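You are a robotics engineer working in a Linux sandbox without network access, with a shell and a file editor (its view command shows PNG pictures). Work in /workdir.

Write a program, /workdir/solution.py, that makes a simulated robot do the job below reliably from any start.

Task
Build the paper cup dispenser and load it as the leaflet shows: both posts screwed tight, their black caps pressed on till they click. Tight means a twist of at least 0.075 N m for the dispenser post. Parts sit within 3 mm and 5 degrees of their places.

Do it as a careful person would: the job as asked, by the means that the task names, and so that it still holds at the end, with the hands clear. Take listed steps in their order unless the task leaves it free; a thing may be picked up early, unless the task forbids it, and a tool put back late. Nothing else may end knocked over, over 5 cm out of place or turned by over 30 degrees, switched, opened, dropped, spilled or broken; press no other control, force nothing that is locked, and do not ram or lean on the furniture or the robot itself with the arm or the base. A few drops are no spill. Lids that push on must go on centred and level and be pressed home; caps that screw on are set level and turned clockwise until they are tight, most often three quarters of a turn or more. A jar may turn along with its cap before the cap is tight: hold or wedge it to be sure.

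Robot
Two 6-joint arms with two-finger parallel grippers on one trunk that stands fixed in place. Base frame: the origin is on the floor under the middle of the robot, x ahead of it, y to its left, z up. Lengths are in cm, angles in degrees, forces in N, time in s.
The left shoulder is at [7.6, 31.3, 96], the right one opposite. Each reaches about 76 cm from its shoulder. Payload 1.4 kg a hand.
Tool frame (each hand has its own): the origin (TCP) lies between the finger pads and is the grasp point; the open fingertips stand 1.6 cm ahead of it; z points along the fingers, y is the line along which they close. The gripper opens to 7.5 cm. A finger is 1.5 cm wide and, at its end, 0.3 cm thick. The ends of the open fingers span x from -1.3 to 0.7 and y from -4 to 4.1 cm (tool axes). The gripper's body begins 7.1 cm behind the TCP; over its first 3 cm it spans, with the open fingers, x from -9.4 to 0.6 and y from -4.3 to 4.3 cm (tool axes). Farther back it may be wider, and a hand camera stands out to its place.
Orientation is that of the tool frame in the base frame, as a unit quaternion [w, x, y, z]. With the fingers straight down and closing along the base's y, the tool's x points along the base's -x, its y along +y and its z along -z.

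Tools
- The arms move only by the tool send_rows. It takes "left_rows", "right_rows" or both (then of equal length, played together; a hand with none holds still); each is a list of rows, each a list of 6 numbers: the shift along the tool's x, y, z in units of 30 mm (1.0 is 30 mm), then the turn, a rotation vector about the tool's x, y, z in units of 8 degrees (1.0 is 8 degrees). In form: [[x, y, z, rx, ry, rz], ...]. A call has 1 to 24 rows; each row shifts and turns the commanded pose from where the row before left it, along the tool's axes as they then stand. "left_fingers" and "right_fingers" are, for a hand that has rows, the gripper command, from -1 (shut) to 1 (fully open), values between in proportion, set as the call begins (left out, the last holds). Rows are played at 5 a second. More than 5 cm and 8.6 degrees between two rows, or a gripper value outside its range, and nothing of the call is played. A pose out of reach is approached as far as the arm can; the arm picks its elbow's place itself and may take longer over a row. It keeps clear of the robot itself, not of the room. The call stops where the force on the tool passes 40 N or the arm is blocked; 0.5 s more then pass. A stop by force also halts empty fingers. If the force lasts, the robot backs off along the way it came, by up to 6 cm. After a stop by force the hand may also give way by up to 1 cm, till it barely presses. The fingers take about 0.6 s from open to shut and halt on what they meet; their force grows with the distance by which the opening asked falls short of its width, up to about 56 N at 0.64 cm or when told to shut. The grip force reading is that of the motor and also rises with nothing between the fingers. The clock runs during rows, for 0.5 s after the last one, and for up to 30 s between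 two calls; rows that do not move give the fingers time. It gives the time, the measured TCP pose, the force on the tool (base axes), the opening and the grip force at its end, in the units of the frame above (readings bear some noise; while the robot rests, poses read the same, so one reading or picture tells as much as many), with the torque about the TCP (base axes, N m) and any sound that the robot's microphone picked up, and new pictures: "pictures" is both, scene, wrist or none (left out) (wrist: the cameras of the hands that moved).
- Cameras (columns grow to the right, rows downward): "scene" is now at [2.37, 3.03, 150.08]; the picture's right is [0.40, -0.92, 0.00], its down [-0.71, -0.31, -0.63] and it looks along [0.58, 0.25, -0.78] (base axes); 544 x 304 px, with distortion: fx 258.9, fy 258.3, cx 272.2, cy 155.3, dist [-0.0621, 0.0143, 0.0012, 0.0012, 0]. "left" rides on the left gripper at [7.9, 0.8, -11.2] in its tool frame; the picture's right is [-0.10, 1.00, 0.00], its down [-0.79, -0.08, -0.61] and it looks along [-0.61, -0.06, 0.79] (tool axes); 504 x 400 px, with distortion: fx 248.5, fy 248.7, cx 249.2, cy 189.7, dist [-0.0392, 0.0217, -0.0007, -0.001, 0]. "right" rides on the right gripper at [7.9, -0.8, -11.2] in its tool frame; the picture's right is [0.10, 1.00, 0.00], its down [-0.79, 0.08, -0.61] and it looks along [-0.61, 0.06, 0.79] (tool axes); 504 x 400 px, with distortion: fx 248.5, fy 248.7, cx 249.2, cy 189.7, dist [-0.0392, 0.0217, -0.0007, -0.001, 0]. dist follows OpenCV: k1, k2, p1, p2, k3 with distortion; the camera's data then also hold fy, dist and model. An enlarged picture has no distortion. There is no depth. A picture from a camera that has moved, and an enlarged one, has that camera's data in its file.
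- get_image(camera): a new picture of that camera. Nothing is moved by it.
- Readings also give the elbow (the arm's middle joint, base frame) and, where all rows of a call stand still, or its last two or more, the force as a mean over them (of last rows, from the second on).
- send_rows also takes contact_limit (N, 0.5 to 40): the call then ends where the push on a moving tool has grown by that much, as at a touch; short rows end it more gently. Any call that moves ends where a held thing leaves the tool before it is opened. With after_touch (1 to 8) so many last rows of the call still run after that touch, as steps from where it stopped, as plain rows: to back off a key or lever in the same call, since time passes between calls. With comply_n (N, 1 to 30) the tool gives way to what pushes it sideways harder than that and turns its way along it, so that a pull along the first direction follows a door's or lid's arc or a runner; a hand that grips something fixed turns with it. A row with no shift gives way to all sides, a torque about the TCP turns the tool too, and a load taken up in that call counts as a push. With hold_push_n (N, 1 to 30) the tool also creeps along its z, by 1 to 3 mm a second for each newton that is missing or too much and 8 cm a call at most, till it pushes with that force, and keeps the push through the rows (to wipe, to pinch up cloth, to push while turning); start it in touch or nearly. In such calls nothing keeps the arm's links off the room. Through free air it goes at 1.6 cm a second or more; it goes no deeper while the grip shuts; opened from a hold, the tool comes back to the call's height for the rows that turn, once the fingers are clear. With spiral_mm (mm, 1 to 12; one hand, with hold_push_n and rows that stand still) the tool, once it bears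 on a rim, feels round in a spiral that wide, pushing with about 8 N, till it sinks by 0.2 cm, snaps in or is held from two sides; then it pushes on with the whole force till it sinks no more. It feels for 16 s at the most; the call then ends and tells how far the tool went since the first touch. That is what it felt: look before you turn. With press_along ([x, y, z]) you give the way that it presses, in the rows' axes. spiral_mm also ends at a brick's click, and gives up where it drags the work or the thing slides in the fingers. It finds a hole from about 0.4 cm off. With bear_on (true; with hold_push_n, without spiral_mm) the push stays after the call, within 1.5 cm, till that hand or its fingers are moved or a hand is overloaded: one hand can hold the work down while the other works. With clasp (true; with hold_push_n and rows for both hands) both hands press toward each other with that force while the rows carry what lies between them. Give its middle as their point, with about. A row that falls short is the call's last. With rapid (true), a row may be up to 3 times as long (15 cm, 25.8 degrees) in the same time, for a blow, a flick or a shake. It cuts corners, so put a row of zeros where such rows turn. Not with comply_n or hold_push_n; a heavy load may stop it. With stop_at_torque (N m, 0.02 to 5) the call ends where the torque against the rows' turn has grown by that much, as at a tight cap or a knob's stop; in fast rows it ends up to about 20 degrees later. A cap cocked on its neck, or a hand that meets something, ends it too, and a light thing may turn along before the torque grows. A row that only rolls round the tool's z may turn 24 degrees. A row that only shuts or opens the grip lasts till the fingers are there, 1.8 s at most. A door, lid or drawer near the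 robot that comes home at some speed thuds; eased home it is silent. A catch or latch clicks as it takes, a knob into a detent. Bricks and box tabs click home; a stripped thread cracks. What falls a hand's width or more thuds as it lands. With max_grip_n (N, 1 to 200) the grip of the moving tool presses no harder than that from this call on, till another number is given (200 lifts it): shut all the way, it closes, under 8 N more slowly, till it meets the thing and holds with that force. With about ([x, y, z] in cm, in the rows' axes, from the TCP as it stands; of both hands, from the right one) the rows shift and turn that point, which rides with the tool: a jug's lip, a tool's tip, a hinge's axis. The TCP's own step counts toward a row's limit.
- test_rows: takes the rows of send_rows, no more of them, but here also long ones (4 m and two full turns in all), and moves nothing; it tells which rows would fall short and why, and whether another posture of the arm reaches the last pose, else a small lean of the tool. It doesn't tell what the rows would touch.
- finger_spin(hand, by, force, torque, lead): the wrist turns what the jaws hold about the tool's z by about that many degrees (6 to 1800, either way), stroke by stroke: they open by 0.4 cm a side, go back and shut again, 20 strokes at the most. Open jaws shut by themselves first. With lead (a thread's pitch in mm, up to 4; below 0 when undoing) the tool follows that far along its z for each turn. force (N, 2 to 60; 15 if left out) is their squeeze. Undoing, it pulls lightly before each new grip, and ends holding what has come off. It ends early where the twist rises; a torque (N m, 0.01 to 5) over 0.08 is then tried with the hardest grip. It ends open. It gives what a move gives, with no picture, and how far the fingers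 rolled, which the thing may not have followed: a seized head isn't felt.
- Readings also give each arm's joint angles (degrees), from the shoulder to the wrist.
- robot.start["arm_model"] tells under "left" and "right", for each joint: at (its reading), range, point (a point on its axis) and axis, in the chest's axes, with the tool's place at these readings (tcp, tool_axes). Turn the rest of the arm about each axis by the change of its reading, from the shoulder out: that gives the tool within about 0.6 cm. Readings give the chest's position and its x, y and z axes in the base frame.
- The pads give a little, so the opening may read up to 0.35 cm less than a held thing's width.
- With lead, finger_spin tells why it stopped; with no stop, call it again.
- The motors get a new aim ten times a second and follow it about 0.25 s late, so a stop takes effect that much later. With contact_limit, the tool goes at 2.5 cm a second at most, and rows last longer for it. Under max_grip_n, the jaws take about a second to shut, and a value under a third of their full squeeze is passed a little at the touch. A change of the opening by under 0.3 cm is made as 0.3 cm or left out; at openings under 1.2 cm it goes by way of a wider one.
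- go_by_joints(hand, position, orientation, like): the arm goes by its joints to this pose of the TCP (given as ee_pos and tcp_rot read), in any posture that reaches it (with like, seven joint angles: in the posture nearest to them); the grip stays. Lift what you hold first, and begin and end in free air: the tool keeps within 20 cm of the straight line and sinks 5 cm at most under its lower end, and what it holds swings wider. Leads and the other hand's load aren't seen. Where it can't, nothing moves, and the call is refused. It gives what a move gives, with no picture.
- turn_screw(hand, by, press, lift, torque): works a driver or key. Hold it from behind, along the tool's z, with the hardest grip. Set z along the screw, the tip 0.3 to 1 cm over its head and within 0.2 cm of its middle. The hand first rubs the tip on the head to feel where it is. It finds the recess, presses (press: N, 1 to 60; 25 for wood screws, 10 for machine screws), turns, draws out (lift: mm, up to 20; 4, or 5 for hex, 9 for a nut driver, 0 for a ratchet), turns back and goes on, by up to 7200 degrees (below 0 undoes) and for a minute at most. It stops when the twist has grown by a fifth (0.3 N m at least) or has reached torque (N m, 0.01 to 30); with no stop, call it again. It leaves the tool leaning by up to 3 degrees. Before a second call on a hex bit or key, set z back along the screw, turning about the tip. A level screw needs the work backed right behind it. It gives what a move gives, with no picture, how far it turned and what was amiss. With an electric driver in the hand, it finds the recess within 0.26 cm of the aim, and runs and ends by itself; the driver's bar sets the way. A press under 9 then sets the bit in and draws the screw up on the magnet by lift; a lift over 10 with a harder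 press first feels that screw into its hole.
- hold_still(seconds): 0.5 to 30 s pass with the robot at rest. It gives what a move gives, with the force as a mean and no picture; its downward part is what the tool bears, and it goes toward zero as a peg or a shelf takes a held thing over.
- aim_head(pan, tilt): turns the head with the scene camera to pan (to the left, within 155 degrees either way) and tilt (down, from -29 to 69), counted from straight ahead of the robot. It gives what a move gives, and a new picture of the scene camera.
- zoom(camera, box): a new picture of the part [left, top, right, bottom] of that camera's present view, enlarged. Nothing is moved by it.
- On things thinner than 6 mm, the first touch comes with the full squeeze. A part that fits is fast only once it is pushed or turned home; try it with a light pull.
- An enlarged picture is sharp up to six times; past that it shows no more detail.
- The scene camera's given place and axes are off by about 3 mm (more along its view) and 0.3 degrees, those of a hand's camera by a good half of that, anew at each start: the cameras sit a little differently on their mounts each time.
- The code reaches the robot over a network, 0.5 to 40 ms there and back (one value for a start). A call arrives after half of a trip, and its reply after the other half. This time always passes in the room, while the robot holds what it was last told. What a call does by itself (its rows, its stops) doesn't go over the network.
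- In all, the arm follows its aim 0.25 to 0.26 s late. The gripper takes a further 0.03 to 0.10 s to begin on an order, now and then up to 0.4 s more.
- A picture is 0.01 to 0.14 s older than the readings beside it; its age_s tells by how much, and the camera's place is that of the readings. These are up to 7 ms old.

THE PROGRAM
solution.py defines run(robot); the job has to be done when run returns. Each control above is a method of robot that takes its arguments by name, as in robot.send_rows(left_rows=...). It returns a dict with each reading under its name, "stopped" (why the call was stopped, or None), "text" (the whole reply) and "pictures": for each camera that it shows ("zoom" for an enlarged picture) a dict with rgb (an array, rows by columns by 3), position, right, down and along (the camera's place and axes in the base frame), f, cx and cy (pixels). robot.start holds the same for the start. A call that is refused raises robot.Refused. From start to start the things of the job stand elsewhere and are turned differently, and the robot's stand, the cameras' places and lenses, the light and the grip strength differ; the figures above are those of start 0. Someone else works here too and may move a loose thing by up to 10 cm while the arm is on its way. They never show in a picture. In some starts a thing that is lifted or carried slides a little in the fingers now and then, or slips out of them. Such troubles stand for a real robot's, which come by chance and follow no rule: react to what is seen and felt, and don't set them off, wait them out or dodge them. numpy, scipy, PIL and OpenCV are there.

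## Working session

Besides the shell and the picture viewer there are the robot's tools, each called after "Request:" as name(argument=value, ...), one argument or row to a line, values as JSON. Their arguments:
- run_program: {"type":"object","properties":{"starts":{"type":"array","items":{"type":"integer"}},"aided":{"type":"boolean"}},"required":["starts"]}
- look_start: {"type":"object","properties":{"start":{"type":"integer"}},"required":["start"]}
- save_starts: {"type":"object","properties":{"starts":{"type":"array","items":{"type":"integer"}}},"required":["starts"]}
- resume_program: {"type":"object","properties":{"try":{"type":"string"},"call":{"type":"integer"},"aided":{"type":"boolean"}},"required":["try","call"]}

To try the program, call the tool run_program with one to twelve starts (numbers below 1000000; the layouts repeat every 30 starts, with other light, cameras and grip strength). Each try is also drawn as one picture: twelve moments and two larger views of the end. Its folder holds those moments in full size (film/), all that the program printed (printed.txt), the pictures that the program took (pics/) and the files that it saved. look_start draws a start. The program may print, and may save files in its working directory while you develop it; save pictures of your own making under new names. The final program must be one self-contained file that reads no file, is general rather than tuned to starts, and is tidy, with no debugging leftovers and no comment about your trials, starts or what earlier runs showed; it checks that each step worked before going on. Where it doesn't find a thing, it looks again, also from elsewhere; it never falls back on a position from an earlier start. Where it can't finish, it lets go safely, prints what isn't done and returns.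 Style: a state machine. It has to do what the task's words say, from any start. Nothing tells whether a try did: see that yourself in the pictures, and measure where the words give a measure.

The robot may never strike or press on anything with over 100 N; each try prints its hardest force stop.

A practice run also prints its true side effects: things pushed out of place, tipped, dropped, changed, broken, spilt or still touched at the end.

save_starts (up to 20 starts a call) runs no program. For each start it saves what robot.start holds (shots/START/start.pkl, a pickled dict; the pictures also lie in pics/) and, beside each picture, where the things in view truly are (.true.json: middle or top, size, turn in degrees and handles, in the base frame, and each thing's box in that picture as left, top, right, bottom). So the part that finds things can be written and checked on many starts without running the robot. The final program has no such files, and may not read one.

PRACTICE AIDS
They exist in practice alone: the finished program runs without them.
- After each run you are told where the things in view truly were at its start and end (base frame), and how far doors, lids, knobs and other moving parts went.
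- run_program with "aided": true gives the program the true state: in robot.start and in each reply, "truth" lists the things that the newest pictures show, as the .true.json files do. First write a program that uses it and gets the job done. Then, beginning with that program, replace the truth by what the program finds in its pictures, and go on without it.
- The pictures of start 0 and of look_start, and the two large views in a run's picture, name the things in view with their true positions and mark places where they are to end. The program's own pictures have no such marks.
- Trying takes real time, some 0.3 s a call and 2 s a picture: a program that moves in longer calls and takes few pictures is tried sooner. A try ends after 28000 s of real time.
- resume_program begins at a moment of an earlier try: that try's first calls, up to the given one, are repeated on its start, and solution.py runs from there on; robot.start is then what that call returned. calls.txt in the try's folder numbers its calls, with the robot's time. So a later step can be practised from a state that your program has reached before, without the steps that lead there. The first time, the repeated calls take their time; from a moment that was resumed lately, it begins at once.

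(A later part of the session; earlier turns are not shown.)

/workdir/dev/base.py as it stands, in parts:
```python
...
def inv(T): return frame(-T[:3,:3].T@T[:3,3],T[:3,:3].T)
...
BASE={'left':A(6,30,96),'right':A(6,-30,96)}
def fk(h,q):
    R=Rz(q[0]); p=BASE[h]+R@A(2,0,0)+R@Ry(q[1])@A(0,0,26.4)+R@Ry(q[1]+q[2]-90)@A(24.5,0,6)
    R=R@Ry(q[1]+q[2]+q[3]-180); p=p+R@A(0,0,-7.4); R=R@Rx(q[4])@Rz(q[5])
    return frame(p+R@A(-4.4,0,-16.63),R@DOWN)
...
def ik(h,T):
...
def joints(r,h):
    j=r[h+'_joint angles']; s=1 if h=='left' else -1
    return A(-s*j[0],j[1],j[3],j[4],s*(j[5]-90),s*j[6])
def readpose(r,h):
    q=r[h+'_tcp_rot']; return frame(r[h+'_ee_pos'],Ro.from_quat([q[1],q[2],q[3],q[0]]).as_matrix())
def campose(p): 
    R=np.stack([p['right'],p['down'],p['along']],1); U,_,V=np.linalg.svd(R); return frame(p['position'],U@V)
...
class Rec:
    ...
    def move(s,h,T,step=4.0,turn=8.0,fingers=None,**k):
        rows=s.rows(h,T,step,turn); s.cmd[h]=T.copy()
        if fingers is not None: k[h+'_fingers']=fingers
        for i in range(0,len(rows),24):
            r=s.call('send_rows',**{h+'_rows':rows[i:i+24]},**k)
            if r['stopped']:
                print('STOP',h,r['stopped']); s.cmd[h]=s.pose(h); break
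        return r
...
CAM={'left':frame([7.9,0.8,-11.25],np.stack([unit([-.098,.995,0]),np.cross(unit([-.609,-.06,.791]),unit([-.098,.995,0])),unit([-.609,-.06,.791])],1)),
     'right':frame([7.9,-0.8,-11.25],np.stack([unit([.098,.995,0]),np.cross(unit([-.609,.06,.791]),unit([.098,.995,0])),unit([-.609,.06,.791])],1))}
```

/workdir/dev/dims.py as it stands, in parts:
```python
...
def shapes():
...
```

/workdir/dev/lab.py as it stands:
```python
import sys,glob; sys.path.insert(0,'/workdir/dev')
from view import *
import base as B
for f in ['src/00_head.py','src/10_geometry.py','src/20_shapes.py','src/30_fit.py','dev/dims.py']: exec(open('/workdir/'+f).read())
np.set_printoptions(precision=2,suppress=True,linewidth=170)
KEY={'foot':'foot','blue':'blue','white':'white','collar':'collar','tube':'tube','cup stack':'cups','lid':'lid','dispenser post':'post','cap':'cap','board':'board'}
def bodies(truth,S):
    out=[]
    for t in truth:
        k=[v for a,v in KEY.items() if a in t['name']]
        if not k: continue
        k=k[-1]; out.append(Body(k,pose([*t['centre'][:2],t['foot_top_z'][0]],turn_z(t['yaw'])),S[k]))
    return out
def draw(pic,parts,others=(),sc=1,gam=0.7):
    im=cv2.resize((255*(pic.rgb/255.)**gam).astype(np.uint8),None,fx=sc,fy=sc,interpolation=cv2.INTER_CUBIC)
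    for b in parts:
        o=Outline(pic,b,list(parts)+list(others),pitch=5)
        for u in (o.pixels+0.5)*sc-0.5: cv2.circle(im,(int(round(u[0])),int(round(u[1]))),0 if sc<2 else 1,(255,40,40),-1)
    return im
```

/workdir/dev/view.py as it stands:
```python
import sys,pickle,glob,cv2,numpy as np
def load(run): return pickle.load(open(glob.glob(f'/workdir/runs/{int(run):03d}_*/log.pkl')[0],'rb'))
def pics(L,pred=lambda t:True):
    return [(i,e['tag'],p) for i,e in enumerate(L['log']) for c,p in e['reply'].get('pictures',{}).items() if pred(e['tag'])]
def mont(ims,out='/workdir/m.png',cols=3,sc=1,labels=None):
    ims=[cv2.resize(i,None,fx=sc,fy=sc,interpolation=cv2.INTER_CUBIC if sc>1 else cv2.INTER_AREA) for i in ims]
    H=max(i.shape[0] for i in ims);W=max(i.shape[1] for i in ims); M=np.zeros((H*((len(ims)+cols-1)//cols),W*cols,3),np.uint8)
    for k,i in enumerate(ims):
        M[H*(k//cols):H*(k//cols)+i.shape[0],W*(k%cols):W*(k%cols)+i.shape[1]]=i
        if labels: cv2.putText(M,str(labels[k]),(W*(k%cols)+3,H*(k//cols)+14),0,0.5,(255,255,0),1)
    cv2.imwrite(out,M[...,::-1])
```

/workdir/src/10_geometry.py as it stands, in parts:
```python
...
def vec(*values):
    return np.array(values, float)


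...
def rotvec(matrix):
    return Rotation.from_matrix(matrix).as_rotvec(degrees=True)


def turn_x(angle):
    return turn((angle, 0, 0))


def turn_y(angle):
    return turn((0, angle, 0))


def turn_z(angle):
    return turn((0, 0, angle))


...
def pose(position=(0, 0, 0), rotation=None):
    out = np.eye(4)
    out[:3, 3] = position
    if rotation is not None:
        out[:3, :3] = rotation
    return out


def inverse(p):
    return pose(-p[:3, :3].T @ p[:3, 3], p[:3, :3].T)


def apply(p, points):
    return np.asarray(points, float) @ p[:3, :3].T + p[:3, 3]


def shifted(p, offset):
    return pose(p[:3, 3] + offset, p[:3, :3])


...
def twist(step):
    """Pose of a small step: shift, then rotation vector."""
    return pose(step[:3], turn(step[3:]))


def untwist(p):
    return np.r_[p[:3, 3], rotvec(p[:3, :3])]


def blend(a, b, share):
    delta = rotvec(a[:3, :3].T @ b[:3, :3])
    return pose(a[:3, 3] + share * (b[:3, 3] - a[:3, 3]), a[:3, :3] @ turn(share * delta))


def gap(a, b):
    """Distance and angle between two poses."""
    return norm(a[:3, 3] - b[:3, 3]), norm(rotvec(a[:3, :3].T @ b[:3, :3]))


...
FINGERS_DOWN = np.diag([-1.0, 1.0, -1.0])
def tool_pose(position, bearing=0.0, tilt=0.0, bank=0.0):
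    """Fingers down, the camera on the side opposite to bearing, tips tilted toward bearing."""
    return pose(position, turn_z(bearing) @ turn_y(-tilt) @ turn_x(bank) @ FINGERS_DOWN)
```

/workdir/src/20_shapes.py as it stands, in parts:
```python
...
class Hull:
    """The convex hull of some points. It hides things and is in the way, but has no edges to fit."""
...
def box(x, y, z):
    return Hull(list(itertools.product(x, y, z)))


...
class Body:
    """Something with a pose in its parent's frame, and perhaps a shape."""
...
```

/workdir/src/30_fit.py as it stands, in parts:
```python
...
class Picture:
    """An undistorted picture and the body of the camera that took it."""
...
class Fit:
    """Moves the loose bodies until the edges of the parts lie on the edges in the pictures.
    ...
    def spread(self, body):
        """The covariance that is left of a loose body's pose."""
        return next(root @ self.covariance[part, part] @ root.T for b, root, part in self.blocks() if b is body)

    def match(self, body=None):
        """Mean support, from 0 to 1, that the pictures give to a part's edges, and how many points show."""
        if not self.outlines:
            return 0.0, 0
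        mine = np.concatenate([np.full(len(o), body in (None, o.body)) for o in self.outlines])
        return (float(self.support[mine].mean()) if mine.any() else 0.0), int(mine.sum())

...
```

```bash
cd /workdir; cat >> dev/dims.py <<'E'
def finger(side):
    def section(z,x0,thick): return [(x,side*y,z) for x in (x0,0.7) for y in (0,thick)]
    return [Hull(section(1.6,0,0.17)+section(-1.2,-2.8,0.66)),Hull(section(-1.2,-2.8,0.66)+section(-4.5,-8.3,2.0)+section(-6.3,-9,2.6)+section(-7.3,-9,2.3))]
FING={s:finger(s) for s in (-1,1)}
PALM=[box((-9.4,0.7),(-4.3,4.3),(-10.1,-6.5)),box((-7.6,-1.2),(-3.2,3.2),(-20,-10))]
def handbodies(T,w,campose):
    hand=Body('hand',T,PALM); cam=Body('cam',inverse(T)@campose,parent=hand)
    bl=[hand]+[Body('f',pose((0,s*w/2,0)),FING[s],hand) for s in (-1,1)]
    for b in bl: b.margin=0.3
    return hand,cam,bl
E
cat > t.py <<'E'
exec(open('/workdir/dev/lab.py').read())
import time
S=shapes(); L=load(5); bs=bodies(L['start']['truth'],S)
ims=[];out=[]
for i,t,p in pics(L,lambda t:t=='cal'):
    e=L['log'][i]; h=e['args']['camera']; T=B.readpose(e['state'],h)
    hand,cam,bl=handbodies(T,e['state'][h+'_gripper_width'],B.campose(p)); pic=Picture(p,cam,bl); t0=time.time()
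    F=Fit([pic],[b for b in bs if b.name not in('tube',)],{hand:[.5,.5,.5,2.5,2.5,2.5]})
    d=hand.position-T[:3,3]; v=rotvec(hand.pose[:3,:3]@T[:3,:3].T)
    print(h[0],B.joints(e['state'],h),d,v,'%.2f %d'%F.match(),np.sqrt(np.diag(F.spread(hand)))[:3],'%.2f'%(time.time()-t0))
    ims.append(draw(pic,bs)); out.append((h,T,hand.pose,B.joints(e['state'],h),e['state'][h+'_wrist_force'],F.match(),e['cmd'][h]))
pickle.dump(out,open('dev/cal13.pkl','wb'))
mont(ims[::4],cols=4)
E
python3 t.py
```

```text
l [ -8.5   5.7 121.1  38.1  10.  -29.3] [ 0.12 -0.09  0.09] [-0.37 -1.72 -0.42] 0.61 444 [0.04 0.03 0.04] 0.09
l [ 25.6  13.5 116.9  43.4 -28.6 -60.2] [0.12 0.19 0.16] [ 0.27 -2.18 -0.1 ] 0.57 575 [0.03 0.03 0.05] 0.07
l [-2.9 19.9 81.6 77.3 -0.5 52.7] [-0.14  0.35 -0.14] [-0.57 -2.12 -0.16] 0.59 379 [0.11 0.11 0.06] 0.06
l [-29.1  -5.2 125.7  47.5  25.   52.1] [-0.13 -0.09 -0.01] [-0.33 -1.36 -0.01] 0.57 394 [0.06 0.09 0.07] 0.06
l [-15.6  20.7  90.2  67.9  13.3  82.9] [-0.25 -0.11 -0.08] [-0.25 -1.76 -0.4 ] 0.63 318 [0.08 0.09 0.08] 0.06
l [  32.7   12.   112.5   52.7  -30.8 -100. ] [0.18 0.1  0.21] [ 0.23 -2.27 -0.17] 0.51 647 [0.02 0.04 0.04] 0.07
l [  3.5   4.1 113.6  49.3  -6.2  64. ] [-0.21  0.17 -0.14] [ 0.22 -2.21 -0.15] 0.64 318 [0.09 0.1  0.07] 0.06
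l [-41.4  22.6 103.7  63.5  37.1  84.5] [-0.19  0.1  -0.21] [-0.78 -1.03  0.25] 0.60 394 [0.04 0.07 0.05] 0.06
l [ -7.   21.4 103.4  49.7   8.7 -18.1] [ 0.13 -0.07 -0.02] [-0.4  -1.86 -0.39] 0.60 428 [0.03 0.03 0.04] 0.07
l [-18.5  34.9  74.7  79.1  18.1  51.7] [ 0.08  0.07 -0.26] [-0.58 -1.82  0.14] 0.58 401 [0.06 0.07 0.04] 0.07
l [  0.5  15.5 116.5  36.    0.5  98.5] [-0.33  0.07  0.19] [-0.43 -1.76 -1.02] 0.61 368 [0.04 0.04 0.04] 0.06
l [-37.8  37.6  71.5  64.3   9.7  13.6] [ 0.17  0.03 -0.32] [-0.53 -1.37 -0.22] 0.61 458 [0.04 0.04 0.03] 0.08
l [-39.8   2.1 125.4  24.5   9.6  35.6] [ 0.02  0.08 -0.03] [-0.09 -1.31 -0.45] 0.58 587 [0.03 0.04 0.03] 0.07
l [ -4.9  17.4 111.7  36.2 -33.2 -36.8] [ 0.12 -0.11  0.1 ] [ 0.03 -2.22 -0.29] 0.55 504 [0.03 0.04 0.05] 0.08
l [-29.9  36.4  58.   80.4  -3.3  33.9] [ 0.05  0.02 -0.31] [-0.49 -1.66 -0.19] 0.57 609 [0.05 0.04 0.03] 0.07
l [-33.4  36.2  72.6  63.6   2.1  60.8] [ 0.03  0.1  -0.3 ] [-0.36 -1.39 -0.28] 0.57 487 [0.03 0.03 0.03] 0.08
l [-30.3  16.9 115.8  21.5  -0.5 -63.4] [ 0.07 -0.33  0.24] [ 0.06 -1.42 -0.55] 0.60 300 [0.03 0.05 0.09] 0.06
l [-41.1  20.8  88.7  56.3   9.7  88.2] [-0.02 -0.04 -0.19] [-0.18 -1.01 -0.5 ] 0.61 305 [0.08 0.06 0.06] 0.06
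l [-38.5  21.4 109.3  27.5  11.9 -60. ] [ 0.06 -0.48  0.16] [ 0.3  -0.95 -0.62] 0.60 245 [0.05 0.05 0.1 ] 0.06
l [-32.7  10.8 101.4  47.   -0.9  89.7] [ 0.06 -0.02  0.01] [-0.08 -1.11 -0.27] 0.56 237 [0.11 0.09 0.09] 0.06
l [-49.1  21.5 100.7  43.1  23.6  54.8] [-0.    0.13 -0.23] [-0.33 -1.01 -0.3 ] 0.57 616 [0.03 0.03 0.02] 0.08
l [-21.6  15.1 115.8  23.9 -13.4   7.3] [ 0.11 -0.06  0.05] [-0.12 -1.88 -0.33] 0.53 542 [0.03 0.04 0.03] 0.07
r [ 36.9  18.1  90.6  70.9 -22.9  29.7] [0.44 0.39 0.32] [-1.47 -1.99  0.67] 0.57 401 [0.06 0.09 0.05] 0.07
r [ 28.3  14.8 110.5  44.7 -15.8  23.9] [0.22 0.34 0.09] [-1.64 -2.45  0.84] 0.56 437 [0.04 0.05 0.04] 0.08
r [ 28.5  18.1 102.1  52.9 -14.  -72. ] [ 0.31 -0.34 -0.03] [-1.61 -2.41  0.65] 0.61 390 [0.05 0.05 0.04] 0.07
r [  1.5  -1.3 133.7  25.3  17.4 -17. ] [ 0.18 -0.11 -0.19] [-2.11 -1.4   0.08] 0.59 485 [0.03 0.03 0.05] 0.08
r [ 25.1  35.9  70.8  77.9 -11.7  41.8] [0.43 0.33 0.06] [-1.63 -1.79  0.69] 0.57 417 [0.03 0.06 0.03] 0.07
r [20.7 26.5 74.7 80.2 -5.3  3.8] [ 0.34  0.3  -0.17] [-1.97 -2.05  1.47] 0.59 454 [0.07 0.05 0.07] 0.08
r [21.9 14.2 95.7 63.8 -8.2 39.3] [0.29 0.22 0.19] [-1.81 -1.85  0.61] 0.57 419 [0.06 0.09 0.05] 0.07
r [ 21.6  10.  110.5  47.9  -6.3 -22.1] [ 0.29 -0.01  0.06] [-1.92 -1.88  0.62] 0.63 447 [0.04 0.04 0.05] 0.07
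r [ 28.8  36.   74.7  74.8 -14.6 -26.9] [ 0.65  0.06 -0.08] [-1.41 -2.4   0.92] 0.61 395 [0.05 0.04 0.04] 0.07
r [ -0.7   2.9 128.6  28.8  18.9  78.5] [-0.08  0.19  0.2 ] [-2.6  -1.23  0.12] 0.60 550 [0.02 0.04 0.04] 0.07
r [ 33.3   8.7 111.2  50.1 -17.8 -45.2] [ 0.35 -0.12  0.17] [-1.52 -2.29  0.45] 0.61 454 [0.04 0.05 0.05] 0.07
r [ 67.2  22.5 103.6  38.9 -36.6 -85.5] [ 0.24  0.02 -0.01] [-0.92 -3.11  0.44] 0.53 553 [0.04 0.05 0.03] 0.07
r [41.3 37.5 77.3 50.4 -6.7 20.9] [0.24 0.52 0.12] [-1.96 -2.11  0.47] 0.62 209 [0.06 0.07 0.09] 0.05
r [ 30.4  33.1  94.   32.6  11.6 -51.1] [ 0.12  0.05 -0.46] [-2.04 -2.5   0.25] 0.61 443 [0.03 0.03 0.02] 0.08
r [40.6 39.4 61.3 70.  -4.5 -4.9] [ 0.44  0.31 -0.16] [-1.71 -2.36  0.35] 0.57 379 [0.08 0.05 0.06] 0.07
r [ 50.6  22.2 105.   30.6 -19.  -50.5] [ 0.29 -0.02 -0.09] [-1.58 -2.75  0.27] 0.57 568 [0.03 0.03 0.02] 0.07
r [ 49.1  50.8  52.5  71.1 -19.3  26.1] [0.29 0.62 0.14] [-1.92 -2.17  0.4 ] 0.60 219 [0.07 0.1  0.09] 0.05
r [39.1 24.1 84.2 56.3 -2.8  4.2] [ 0.26  0.5  -0.07] [-2.01 -2.32  0.52] 0.58 314 [0.08 0.05 0.07] 0.06
r [ 45.3  41.6  51.3  80.1 -10.4  -1.3] [ 0.3   0.44 -0.12] [-1.56 -2.6   0.59] 0.58 299 [0.1  0.07 0.08] 0.06
r [ 58.5  25.   97.3  39.6 -27.7 -95.9] [ 0.26 -0.06 -0.11] [-1.21 -2.99  0.11] 0.57 405 [0.04 0.06 0.04] 0.07
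r [ 21.6   6.4 121.7  23.6  21.    3.1] [ 0.14  0.21 -0.03] [-2.21 -2.02 -0.22] 0.56 473 [0.04 0.04 0.04] 0.08
r [  54.3   44.3   52.1   75.8  -19.4 -109.7] [ 0.14  0.08 -0.12] [-0.99 -3.11  0.75] 0.54 321 [0.06 0.09 0.06] 0.06
```

View /workdir/m.png

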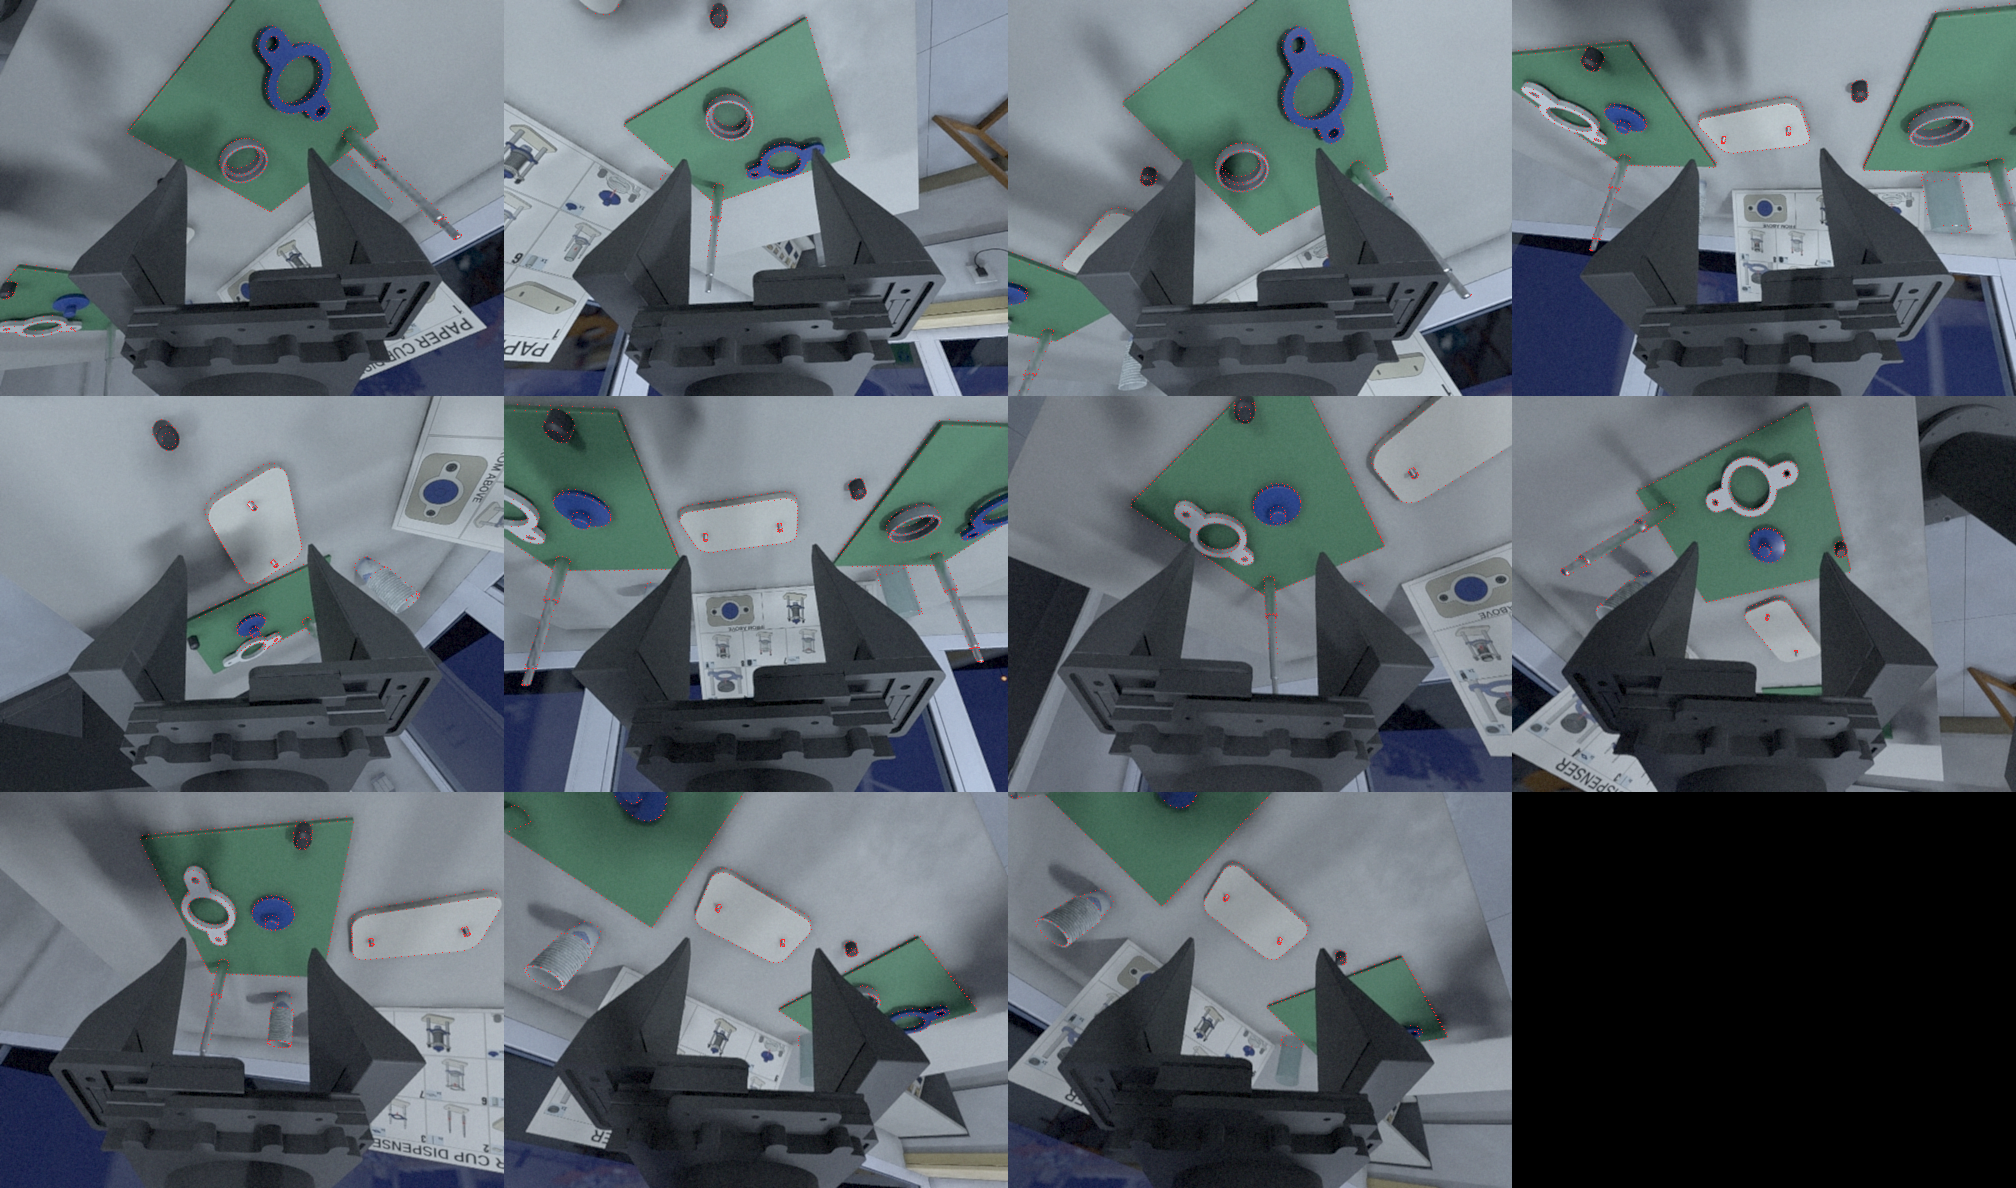

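```bash
cd /workdir; cat > t.py <<'E'
exec(open('/workdir/dev/lab.py').read())
from scipy.optimize import least_squares
out=pickle.load(open('dev/cal13.pkl','rb'))
def grav(h,q):
    pts=[(25.,0.0)]
    def pe(q):
        T=B.fk(h,q); e=26.4*np.cos(np.radians(q[1])); w=e+(B.Ry(q[1]+q[2]-90)@vec(24.5,0,6))[2]
        return 1.0*e+1.0*w+0.8*apply(T,(-4.4,0,-12))[2]
    return np.array([(pe(q+np.eye(6)[i]*.01)-pe(q))/np.radians(.01) for i in range(6)])*0.0981
for h in('left','right'):
  d=[o for o in out if o[0]==h]; Q=[B.ik(h,o[1]) for o in d]; G=[grav(h,q) for q in Q]; E=[B.ik(h,o[6])-q for o,q in zip(d,Q)]
  print(np.std(E,0),np.mean(E,0))
  for name,use in (('const tool',[2]),('joint',[0]),('joint+tool',[0,2]),('joint+base+tool',[0,1,2]),('+sag',[0,1,2,3]),('+lag',[0,1,2,4]),('+gain',[0,1,2,5]),('sag gain',[0,1,2,3,5]),('+all',[0,1,2,3,4,5])):
    def res(x,raw=False):
        X=np.zeros((6,6)); X[use]=x.reshape(-1,6); r=[]
        for o,q,g,e in zip(d,Q,G,E):
            P=twist(X[1]*1)@pose(-B.BASE[h])@B.fk(h,q+X[0]+X[3]*g+X[4]*np.tanh(e/0.1)+X[5]*np.radians(q-np.mean(Q,0)))@twist(X[2]); P=shifted(P,B.BASE[h])
            r.append(np.r_[(o[2]-P)[:3,3],rotvec(o[2][:3,:3]@P[:3,:3].T)])
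        r=np.array(r)
        if raw: return r
        return np.r_[(r/[.06,.06,.06,.15,.15,.15]).ravel(),x/2]
    s=least_squares(res,np.zeros(6*len(use)))
    print(h,name,np.sqrt((res(s.x,True)**2).mean(0))); 
    if len(use)>2: print(s.x.reshape(-1,6))
E
python3 t.py
```

```text
[0.21 0.61 0.58 0.4  0.43 0.38] [ 0.2   0.21 -0.13 -0.09 -0.14 -0.13]
left const tool [0.1  0.16 0.18 0.76 1.15 0.38]
left joint [0.15 0.18 0.19 0.47 0.39 0.29]
left joint+tool [0.11 0.13 0.17 0.5  0.36 0.26]
left joint+base+tool [0.08 0.1  0.07 0.21 0.22 0.2 ]
[[ 0.22  0.7   0.74 -2.01 -0.63 -0.33]
 [-0.59 -0.17 -0.02  0.34 -1.26  0.22]
 [-0.18  0.21  0.05  0.05  0.01  0.31]]
left +sag [0.08 0.1  0.07 0.17 0.16 0.2 ]
[[ 0.25  0.36  0.78 -1.83 -0.57 -0.37]
 [-0.62 -0.21  0.02  0.17 -1.44  0.25]
 [-0.18  0.21  0.26  0.01 -0.07  0.36]
 [-0.   -0.06  0.06 -1.18 -1.67  0.  ]]
left +lag [0.07 0.09 0.07 0.21 0.22 0.19]
[[ 0.27  0.69  0.79 -2.07 -0.64 -0.33]
 [-0.57 -0.16  0.02  0.35 -1.25  0.27]
 [-0.14  0.21  0.06  0.04  0.02  0.31]
 [-0.2  -0.01 -0.01  0.01 -0.01 -0.03]]
left +gain [0.08 0.1  0.06 0.17 0.16 0.2 ]
[[ 0.26  0.71  0.38 -1.47 -0.62 -0.39]
 [-0.64 -0.21 -0.14  0.18 -1.4   0.26]
 [-0.18  0.21  0.17 -0.03 -0.07  0.37]
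 [-0.13 -0.17 -0.55 -0.94 -0.52  0.01]]
left sag gain [0.08 0.1  0.06 0.17 0.15 0.2 ]
[[ 0.26 -0.04  1.32 -1.71 -0.61 -0.39]
 [-0.67 -0.22 -0.07  0.17 -1.42  0.26]
 [-0.18  0.22  0.2  -0.01 -0.07  0.37]
 [ 0.   -0.13  0.21 -0.81 -0.52 -0.  ]
 [-0.13 -0.96 -0.45 -0.49 -0.37  0.  ]]
left +all [0.07 0.08 0.06 0.18 0.15 0.17]
[[ 0.32 -0.11  1.16 -1.66 -0.64 -0.39]
 [-0.65 -0.21 -0.07  0.21 -1.39  0.32]
 [-0.14  0.22  0.2  -0.04 -0.06  0.38]
 [ 0.   -0.13  0.18 -0.66 -0.55 -0.  ]
 [-0.18  0.   -0.01  0.04  0.02  0.01]
 [-0.14 -0.95 -0.43 -0.64 -0.36 -0.04]]
[0.23 0.66 0.45 0.35 0.36 0.38] [ 0.09 -0.02  0.05 -0.04 -0.16  0.06]
right const tool [0.14 0.16 0.19 1.36 1.58 0.46]
right joint [0.13 0.23 0.15 0.43 0.3  0.25]
right joint+tool [0.1  0.1  0.17 0.42 0.28 0.26]
right joint+base+tool [0.09 0.08 0.08 0.27 0.17 0.19]
[[ 0.3   0.42  1.11 -1.71 -2.07  0.15]
 [-0.26  0.27  0.17 -0.29 -1.12  0.3 ]
 [-0.28 -0.07  0.13 -0.25  0.04 -0.14]]
right +sag [0.08 0.08 0.08 0.15 0.18 0.19]
[[ 0.24  0.1   0.83 -1.37 -2.22  0.22]
 [-0.38  0.36  0.04 -0.09 -1.34  0.24]
 [-0.28 -0.08  0.34 -0.31  0.09 -0.22]
 [-0.   -0.05  0.05 -1.66 -1.55  0.  ]]
right +lag [0.08 0.07 0.06 0.24 0.19 0.15]
[[ 0.33  0.83  0.85 -1.74 -2.09  0.16]
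 [-0.31  0.21  0.11 -0.21 -1.26  0.33]
 [-0.26 -0.06  0.01 -0.25  0.06 -0.15]
 [-0.19 -0.02  0.08  0.08 -0.11 -0.06]]
right +gain [0.09 0.08 0.08 0.17 0.19 0.2 ]
[[ 0.29  0.37  0.63 -0.9  -2.12  0.17]
 [-0.26  0.32 -0.13 -0.1  -1.38  0.29]
 [-0.28 -0.07  0.26 -0.31  0.08 -0.16]
 [ 0.    0.42 -0.04 -0.64 -0.54  0.05]]
right sag gain [0.07 0.08 0.07 0.15 0.18 0.19]
[[ 0.28 -1.21  1.73 -1.74 -2.12  0.18]
 [-0.43  0.27  0.24 -0.   -1.49  0.28]
 [-0.29 -0.08  0.42 -0.3   0.08 -0.17]
 [-0.   -0.29  0.26 -2.71 -0.09  0.  ]
 [-0.07 -1.36  0.34  0.79 -0.69  0.04]]
right +all [0.06 0.07 0.06 0.14 0.18 0.13]
[[ 0.32 -0.81  1.22 -1.62 -2.13  0.18]
 [-0.35  0.27  0.1   0.06 -1.6   0.32]
 [-0.28 -0.06  0.28 -0.29  0.08 -0.17]
 [-0.   -0.24  0.13 -2.14 -0.19 -0.  ]
 [-0.2  -0.03  0.06  0.04 -0.05 -0.05]
 [ 0.21 -0.98  0.26  0.54 -0.75  0.05]]
```

```bash
cd /workdir; cat > src/40_kinematics.py <<'E'
# ---------------------------------------------------------------- arm kinematics
# Joints, alike for both arms: swivel, shoulder, elbow, wrist pitch, wrist yaw, roll.
# All functions take single values or stacks of them.

ARM_BASE = {'left': vec(6, 30, 96), 'right': vec(6, -30, 96)}
SHOULDER_OUT, UPPER_ARM, FOREARM, WRIST_LINK, WRIST_TO_TCP = 2.0, 26.4, vec(24.5, 0, 6), 7.4, vec(-4.4, 0, -16.63)
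JOINT_LOW, JOINT_HIGH = vec(-100, -45, 22, -88, -88, -118), vec(100, 118, 165, 88, 88, 118)


def about(axis, angle):
    c, s = np.cos(np.radians(angle)), np.sin(np.radians(angle))
    i, j = (axis + 1) % 3, (axis + 2) % 3
    out = np.zeros(np.shape(angle) + (3, 3))
    out[..., axis, axis], out[..., i, i], out[..., j, j], out[..., i, j], out[..., j, i] = 1, c, c, -s, s
    return out


def linkage(side, q):
    """The tool's pose, and a point and the direction of each joint's axis."""
    swivel = about(2, q[..., 0])
    pitch = swivel @ about(1, q[..., 1] + q[..., 2] + q[..., 3] - 180)
    rolled = pitch @ about(0, q[..., 4]) @ about(2, q[..., 5])
    shoulder = ARM_BASE[side] + SHOULDER_OUT * swivel[..., 0]
    elbow = shoulder + UPPER_ARM * (swivel @ about(1, q[..., 1]))[..., 2]
    wrist = elbow + swivel @ about(1, q[..., 1] + q[..., 2] - 90) @ FOREARM
    cross = wrist - WRIST_LINK * pitch[..., 2]
    tool = np.zeros(q.shape[:-1] + (4, 4))
    tool[..., :3, :3], tool[..., :3, 3], tool[..., 3, 3] = rolled @ FINGERS_DOWN, cross + rolled @ WRIST_TO_TCP, 1
    points = np.stack([0 * cross + ARM_BASE[side], shoulder, elbow, wrist, cross, cross], -2)
    axes = np.stack([swivel[..., 2]] + 3 * [swivel[..., 1]] + [pitch[..., 0], rolled[..., 2]], -2)
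    return tool, points, axes


def forward(side, q):
    return linkage(side, q)[0]


def joints_for(side, tool):
    """Joint angles for a tool pose. Out of reach, the elbow's angle is far under its limit."""
    rolled = tool[..., :3, :3] @ FINGERS_DOWN
    cross = tool[..., :3, 3] - rolled @ WRIST_TO_TCP - ARM_BASE[side]
    swivel = np.degrees(np.arctan2(cross[..., 1], cross[..., 0]))
    local = about(2, -swivel) @ rolled
    yaw = -np.degrees(np.arcsin(np.clip(local[..., 1, 2], -1, 1)))
    pitch = np.arctan2(local[..., 0, 2], local[..., 2, 2])
    roll = np.degrees(np.arctan2(local[..., 1, 0], local[..., 1, 1]))
    out = np.hypot(cross[..., 0], cross[..., 1]) - SHOULDER_OUT + WRIST_LINK * np.sin(pitch)
    up = cross[..., 2] + WRIST_LINK * np.cos(pitch)
    length = norm(FOREARM)
    cosine = (out ** 2 + up ** 2 - UPPER_ARM ** 2 - length ** 2) / (2 * UPPER_ARM * length)
    bend = np.arccos(np.clip(cosine, -1, 1))
    shoulder = np.degrees(np.arctan2(out, up) - np.arctan2(length * np.sin(bend), UPPER_ARM + length * np.cos(bend)))
    elbow = np.degrees(bend + math.atan2(FOREARM[2], FOREARM[0]))
    wrist = np.degrees(pitch) + 180 - shoulder - elbow
    return np.stack([swivel, shoulder, elbow - 100 * np.maximum(cosine - 1, 0), wrist, yaw, roll], -1)


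def joint_room(q):
    """Degrees from the nearest joint limit."""
    return np.minimum(q - JOINT_LOW, JOINT_HIGH - q).min(-1)


def screws(tool, points, axes):
    """Steps of the tool, in its own axes, for a degree of turn about each of some lines."""
    return np.c_[np.radians(np.cross(axes, tool[:3, 3] - points)) @ tool[:3, :3], axes @ tool[:3, :3]].T


class PoseError:
    """A Kalman filter for how far the hand truly is from where the motors say.

    Its terms are joint offsets, sag under gravity, shifts of base and tool, the joints' play, and a
    remainder that holds only near the present posture.
    """
    LOCAL = vec(0.09, 0.09, 0.09, 0.2, 0.2, 0.2)
    SPREAD = np.r_[0.5, 1.0, 1.0, 2.0, 2.0, 1.2, 0.15, 0.15, 1.2, 1.2, 0.8, 0.8, 0.8, 1.2, 1.2, 1.0,
                   0.15, 0.15, 0.15, 0.3, 0.3, 0.3, 0.08, 0.05, 0.05, 0.05, 0.08, 0.08, LOCAL]

    def __init__(self, side):
        self.side, self.mean, self.covariance = side, np.zeros(len(self.SPREAD)), np.diag(self.SPREAD ** 2)
        self.mean[22] = -0.17
        for swivel, shoulder in itertools.product((-35, 35), (15, 50)):
            basis = self.basis(vec(swivel, shoulder, 110 - shoulder, 50, 0, 0), np.zeros(6))[:3]
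            gain = self.covariance @ basis.T @ np.linalg.inv(basis @ self.covariance @ basis.T + 0.4 * np.eye(3))
            self.covariance = self.covariance - gain @ basis @ self.covariance

    def basis(self, q, play):
        tool, points, axes = linkage(self.side, q)
        joints = screws(tool, points, axes)
        masses = np.vstack([points[2], points[3], apply(tool, (-4.4, 0, -12))])
        load = [sum(np.cross(axes[j], m - points[j])[2] for m in masses[first:]) * 0.09
                for j, first in ((1, 0), (2, 1), (3, 2), (4, 2))]
        shifts = np.vstack([tool[:3, :3].T, np.zeros((3, 3))])
        tilts = screws(tool, np.tile(points[0], (3, 1)), np.eye(3))
        return np.hstack([joints, joints[:, 1:5] * load, shifts, tilts, np.eye(6), joints * play, np.eye(6)])

    def error(self, q, play):
        return twist(self.basis(q, play) @ self.mean)

    def travel(self, degrees):
        """The local remainder fades as the joints move."""
        keep = np.r_[np.ones(len(self.mean) - 6), np.full(6, math.exp(-degrees / 40))]
        self.mean = self.mean * keep
        self.covariance = self.covariance * np.outer(keep, keep)
        self.covariance[-6:, -6:] += np.diag(self.LOCAL ** 2 * max(1 - keep[-1] ** 2, 0.02))

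    def uncertainty(self, q, play):
        basis = self.basis(q, play)
        return basis @ self.covariance @ basis.T

    def learn(self, q, play, step, left):
        """Takes in that the hand was found a step from where it was expected, with this covariance left."""
        before = self.uncertainty(q, play)
        gain = self.covariance @ self.basis(q, play).T @ np.linalg.inv(before)
        self.mean = self.mean + gain @ step
        self.covariance = self.covariance - gain @ (before - left) @ gain.T * 0.97
E
cat > src/45_arm.py <<'E'
# ---------------------------------------------------------------- the arms

FULL_OPENING = 7.5
STICTION = vec(0.22, 0.6, 0.52, 0.38, 0.42, 0.38)  # degrees by which a moving joint trails its command
LEVER = vec(42, 45, 35, 24, 17, 5)
PLAY = 0.2
CAMERA_MOUNT = {side: pose((7.9, 0.8 * sign, -11.27), turn_y(-37.6) @ turn_x(3.45 * sign) @ turn_z(90 + 4.45 * sign))
                for side, sign in (('left', 1), ('right', -1))}


def finger_shape(sign):
    def section(z, x, thickness):
        return [(a, sign * y, z) for a in (x, 0.7) for y in (0, thickness)]

    return [Hull(section(1.6, 0, 0.17) + section(-1.2, -2.8, 0.66)),
            Hull(section(-1.2, -2.8, 0.66) + section(-4.5, -8.3, 2.0) + section(-6.3, -9, 2.6) + section(-7.3, -9, 2.3))]


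PALM = [box((-9.4, 0.7), (-4.3, 4.3), (-10.1, -6.5)), box((-7.6, -1.2), (-3.2, 3.2), (-20, -10))]


class Arm:
    """One arm. Poses given to it and read from it are true ones, as far as they are known."""

    def __init__(self, link, side):
        self.link, self.side = link, side
        self.errors = PoseError(side)
        self.hand = Body(side + ' hand', pose(), PALM)
        self.camera = Body(side + ' camera', CAMERA_MOUNT[side].copy(), parent=self.hand)
        self.fingers = [Body('finger', pose(), finger_shape(sign), self.hand) for sign in (-1, 1)]
        for body in [self.hand] + self.fingers:
            body.margin = 0.25
        self.q = None
        self.lag, self.play = np.zeros(6), np.zeros(6)
        self.held = None

    @property
    def pose(self):
        return self.hand.local

    def take_readings(self, reply):
        w, x, y, z = reply[self.side + '_tcp_rot']
        self.read = pose(reply[self.side + '_ee_pos'], Rotation.from_quat((x, y, z, w)).as_matrix())
        self.opening, self.force = reply[self.side + '_gripper_width'], vec(*reply[self.side + '_wrist_force'])
        self.squeeze = reply[self.side + '_grasp_force']
        q = joints_for(self.side, self.read)
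        if self.q is not None:
            moved = q - self.q
            self.play = np.clip(self.play + moved / PLAY, -1, 1)
            self.lag = np.clip(self.lag - moved / STICTION, -1, 1)
            if np.abs(moved).max() > 0.25:
                self.errors.travel(norm(moved))
        self.q = q
        for finger, sign in zip(self.fingers, (-1, 1)):
            finger.local = pose((0, sign * self.opening / 2, 0))
        self.update_pose()

    def update_pose(self):
        self.hand.local = self.read @ self.errors.error(self.q, self.play)

    def joints(self, target):
        """The joint readings at which the hand truly has this pose."""
        q, play = joints_for(self.side, target), self.play
        for _ in range(3):
            q = joints_for(self.side, target @ inverse(self.errors.error(q, play)))
            play = np.clip(self.play + (q - self.q) / PLAY, -1, 1)
        return q

    def run(self, path, overcome=1.0, **options):
        """Plays a list of joint angles, a row each, leading every joint by its stiction."""
        command, before, lag, play = forward(self.side, self.q + STICTION * self.lag), self.q, self.lag, self.play
        rows, states = [], []
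        for q in path:
            push = np.clip((q - before) * LEVER / 1.2, -1, 1) * overcome
            lag = np.where(push > 0, lag + push * (1 - lag), lag + push * (1 + lag))
            goal = forward(self.side, q + STICTION * lag)
            count = math.ceil(max(np.divide(gap(command, goal), (4.9, 8.4)).max(), 1e-6))
            for target in [blend(command, goal, (k + 1) / count) for k in range(count)]:
                rows.append((untwist(inverse(command) @ target) / (3, 3, 3, 8, 8, 8)).tolist())
                command = target
                states.append((q, lag, q - before))
            before = q
        reply = None
        for first in range(0, len(rows), 24):
            start = self.q
            reply = self.link.call('send_rows', **{self.side + '_rows': rows[first:first + 24]}, **options)
            aim, lag, last = states[min(first + 23, len(rows) - 1)]
            if reply['stopped']:
                self.lag = np.zeros(6)
                break
            self.lag = np.where(np.abs(self.q - start) > 0.15, np.where(np.abs(lag) > 0.5, np.sign(lag), lag),
                                np.clip(lag + (aim - self.q) / STICTION, -1, 1))
            self.play = np.where(np.abs(last) > 2.5 * PLAY, np.sign(last), self.play)
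            self.update_pose()
        return reply

    def line(self, target, step=3.5, turn_step=7.5, **options):
        """Moves the hand straight to a pose."""
        count = math.ceil(max(np.divide(gap(self.pose, target), (step, turn_step)).max(), 1e-6))
        return self.run([self.joints(blend(self.pose, target, (k + 1) / count)) for k in range(count)], **options)

    def miss(self, target, point=(0, 0, 0)):
        return apply(target, point) - apply(self.pose, point)

    def settle(self, target, point=(0, 0, 0), tolerance=0.05, tries=6):
        """Nudges the joints until a point of the hand is where the target pose has it."""
        for _ in range(tries):
            if norm(self.miss(target, point)) < tolerance and gap(self.pose, target)[1] < 0.8:
                return True
            self.run([self.joints(target)], overcome=0.85)
        return norm(self.miss(target, point)) < tolerance

    def open(self, width, **options):
        order = float(np.clip(2 * width / FULL_OPENING - 1, -1, 1))
        return self.link.call('send_rows', **{self.side + '_rows': [[0] * 6], self.side + '_fingers': order}, **options)


class Link:
    """The robot, with the newest readings handed on to the arms."""

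    def __init__(self, robot):
        self.robot = robot
        self.arms = {side: Arm(self, side) for side in ARM_BASE}
        self.lenses = dict(robot.start['pictures'])
        self.head = Body('scene camera', camera_pose(self.lenses['scene']))
        self.hand_on(robot.start)

    def call(self, name, **arguments):
        reply = getattr(self.robot, name)(**arguments)
        self.hand_on(reply)
        return reply

    def hand_on(self, reply):
        if 'left_ee_pos' in reply:
            for arm in self.arms.values():
                arm.take_readings(reply)

    def camera(self, name):
        return self.head if name == 'scene' else self.arms[name].camera

    def picture(self, name, points=None, border=1.0):
        """A picture from a camera: the whole view, or enlarged to some points and a border round them."""
        lens, camera = self.lenses[name], self.camera(name)
        full = vec(*lens['rgb'].shape[1::-1])
        middle, size = full / 2, full
        if points is not None:
            local = apply(inverse(camera.pose), points)
            flat = local[:, :2] / np.maximum(local[:, 2:], 2)
            square = np.minimum((flat ** 2).sum(1, keepdims=True), 2)
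            pixels = flat * (1 + lens['dist'][0] * square + lens['dist'][1] * square ** 2) * lens['f']
            pixels = np.clip(pixels + (lens['cx'], lens['cy']), 0, full)
            span = np.ptp(pixels, axis=0) + 2 * border * lens['f'] / max(local[:, 2].mean(), 2)
            size = full * np.clip((span / full).max(), 1 / 6, 1)
            middle = np.clip((pixels.min(0) + pixels.max(0)) / 2, size / 2, full - size / 2)
        reply = self.call('zoom', camera=name, box=np.r_[middle - size / 2, middle + size / 2].tolist())
        blockers = [body for arm in self.arms.values() for body in [arm.hand] + arm.fingers]
        return Picture(reply['pictures']['zoom'], camera, blockers)


def camera_pose(data):
    u, _, v = np.linalg.svd(np.stack([data['right'], data['down'], data['along']], 1))
    return pose(data['position'], u @ v)
E
cat > dev/rec.py <<'E'
import pickle,time
class Rec:
    def __init__(s,robot): s.robot=robot; s.start=robot.start; s.Refused=robot.Refused; s.log=[]; s.tag=''; s.truth=robot.start.get('truth'); s.last=robot.start; s.t0=time.time()
    def __getattr__(s,name):
        def f(**k):
            r=getattr(s.robot,name)(**k)
            if 'time_s' in r: s.last=r
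            if r.get('truth'): s.truth=r['truth']
            s.log.append(dict(name=name,tag=s.tag,args=k,reply=r,state={a:b for a,b in s.last.items() if a not in('pictures','truth')}))
            return r
        return f
    def save(s,**k): pickle.dump(dict(start=s.start,log=s.log,**k),open('log.pkl','wb')); print('calls',len(s.log),'real',round(time.time()-s.t0))
def extra(r):
    known=('left_ee','right_ee','left_tcp','right_tcp','left_wrist','right_wrist','left_torque','right_torque','left_grip','right_grip','left_grasp','right_grasp','left_joint','right_joint','left_elbow','right_elbow','chest','head pan','time_s','left joints allow','right joints allow','left_mean','right_mean')
    return [l for l in r['text'].split('\n') if not l.startswith(known)]
E
sed -i "s#'src/30_fit.py','dev/dims.py'#'src/30_fit.py','src/40_kinematics.py','src/45_arm.py','dev/dims.py'#; s#^import base as B#import base as B\nfrom rec import *#" dev/lab.py
python3 - <<'E'
exec(open('/workdir/dev/lab.py').read())
for s in B.CAM: print(gap(B.CAM[s],CAMERA_MOUNT[s]))
M=[]
for i in range(30):
    d=pickle.load(open(f'/workdir/shots/{i}/start.pkl','rb'))
    M.append([untwist(inverse(CAMERA_MOUNT[h])@inverse(B.readpose(d,h))@B.campose(d['pictures'][h])) for h in B.CAM])
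print(np.mean(M,0),np.std(M,0))
q=vec(20,30,70,40,35,-60);print(joints_for('left',forward('left',q)))
e=PoseError('left'); print(np.sqrt(np.diag(e.uncertainty(q,np.zeros(6)))))
E
cat > solution.py <<'E'
exec(open('/workdir/dev/lab.py').read())
def run(robot):
    R=Rec(robot)
    try: go(R)
    finally: R.save()
def locate(link,arm,bs,points=None,learn=True):
    pic=link.picture(arm.side,points); before=arm.pose.copy()
    root=np.linalg.cholesky(arm.errors.uncertainty(arm.q,arm.play))
    F=Fit([pic],bs,{arm.hand:root}); step=untwist(inverse(before)@arm.pose)
    seen=arm.pose.copy()
    if learn: arm.errors.learn(arm.q,arm.play,step,F.spread(arm.hand))
    arm.update_pose(); return step,F.match(),seen
def go(R):
    link=Link(R); S=shapes(); bs=[b for b in bodies(R.truth,S) if b.name!='tube']; a=link.arms['left']
    link.arms['right'].line(tool_pose([25,-45,99]))
    for T in (tool_pose([32,30,92],0,10),tool_pose([36,20,88],-60,20),tool_pose([38,15,90],20,0),tool_pose([42,10,86],-40,20)):
        a.line(T); print(a.miss(T),*locate(link,a,bs)[:2])
    foot=[b for b in bs if b.name=='foot']; pts=apply(foot[0].pose,[[7.6,4.8,0],[-7.6,4.8,0],[7.6,-4.8,0],[-7.6,-4.8,0]])
    T0=tool_pose([45,7,81],-40,20); a.line(T0); locate(link,a,bs); locate(link,a,foot,pts)
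    rng=np.random.default_rng(0); data=[]
    for i in range(16):
        T=shifted(T0,rng.normal(0,0.15 if i%2 else 0.5,3)); seq=[]
        a.line(T); seq.append(norm(a.miss(T)))
        for k in range(5):
            if norm(a.miss(T))<0.035: break
            print('    ',a.joints(T)-a.q,a.lag)
            a.run([a.joints(T)],overcome=0.85); seq.append(norm(a.miss(T)))
        pred=a.pose.copy(); st,m,seen=locate(link,a,foot,pts)
        print(i,np.array(seq),'seen-pred',(seen-pred)[:3,3],st[3:],a.play,'%.2f'%m[0]); data.append((a.read.copy(),seen,a.play.copy()))
    pickle.dump(data,open('fine.pkl','wb'))
E
```

```text
(np.float64(0.019999999999999574), np.float64(0.013552156040301145))
(np.float64(0.019999999999999574), np.float64(0.013552156040295549))
[[-0.03  0.01 -0.    0.01  0.02 -0.02]
 [ 0.04  0.02 -0.03  0.02 -0.02  0.01]] [[0.03 0.02 0.02 0.07 0.07 0.08]
 [0.06 0.05 0.03 0.07 0.05 0.07]]
[ 20.  30.  70.  40.  35. -60.]
[0.51 0.44 0.59 1.44 1.45 1.63]
```

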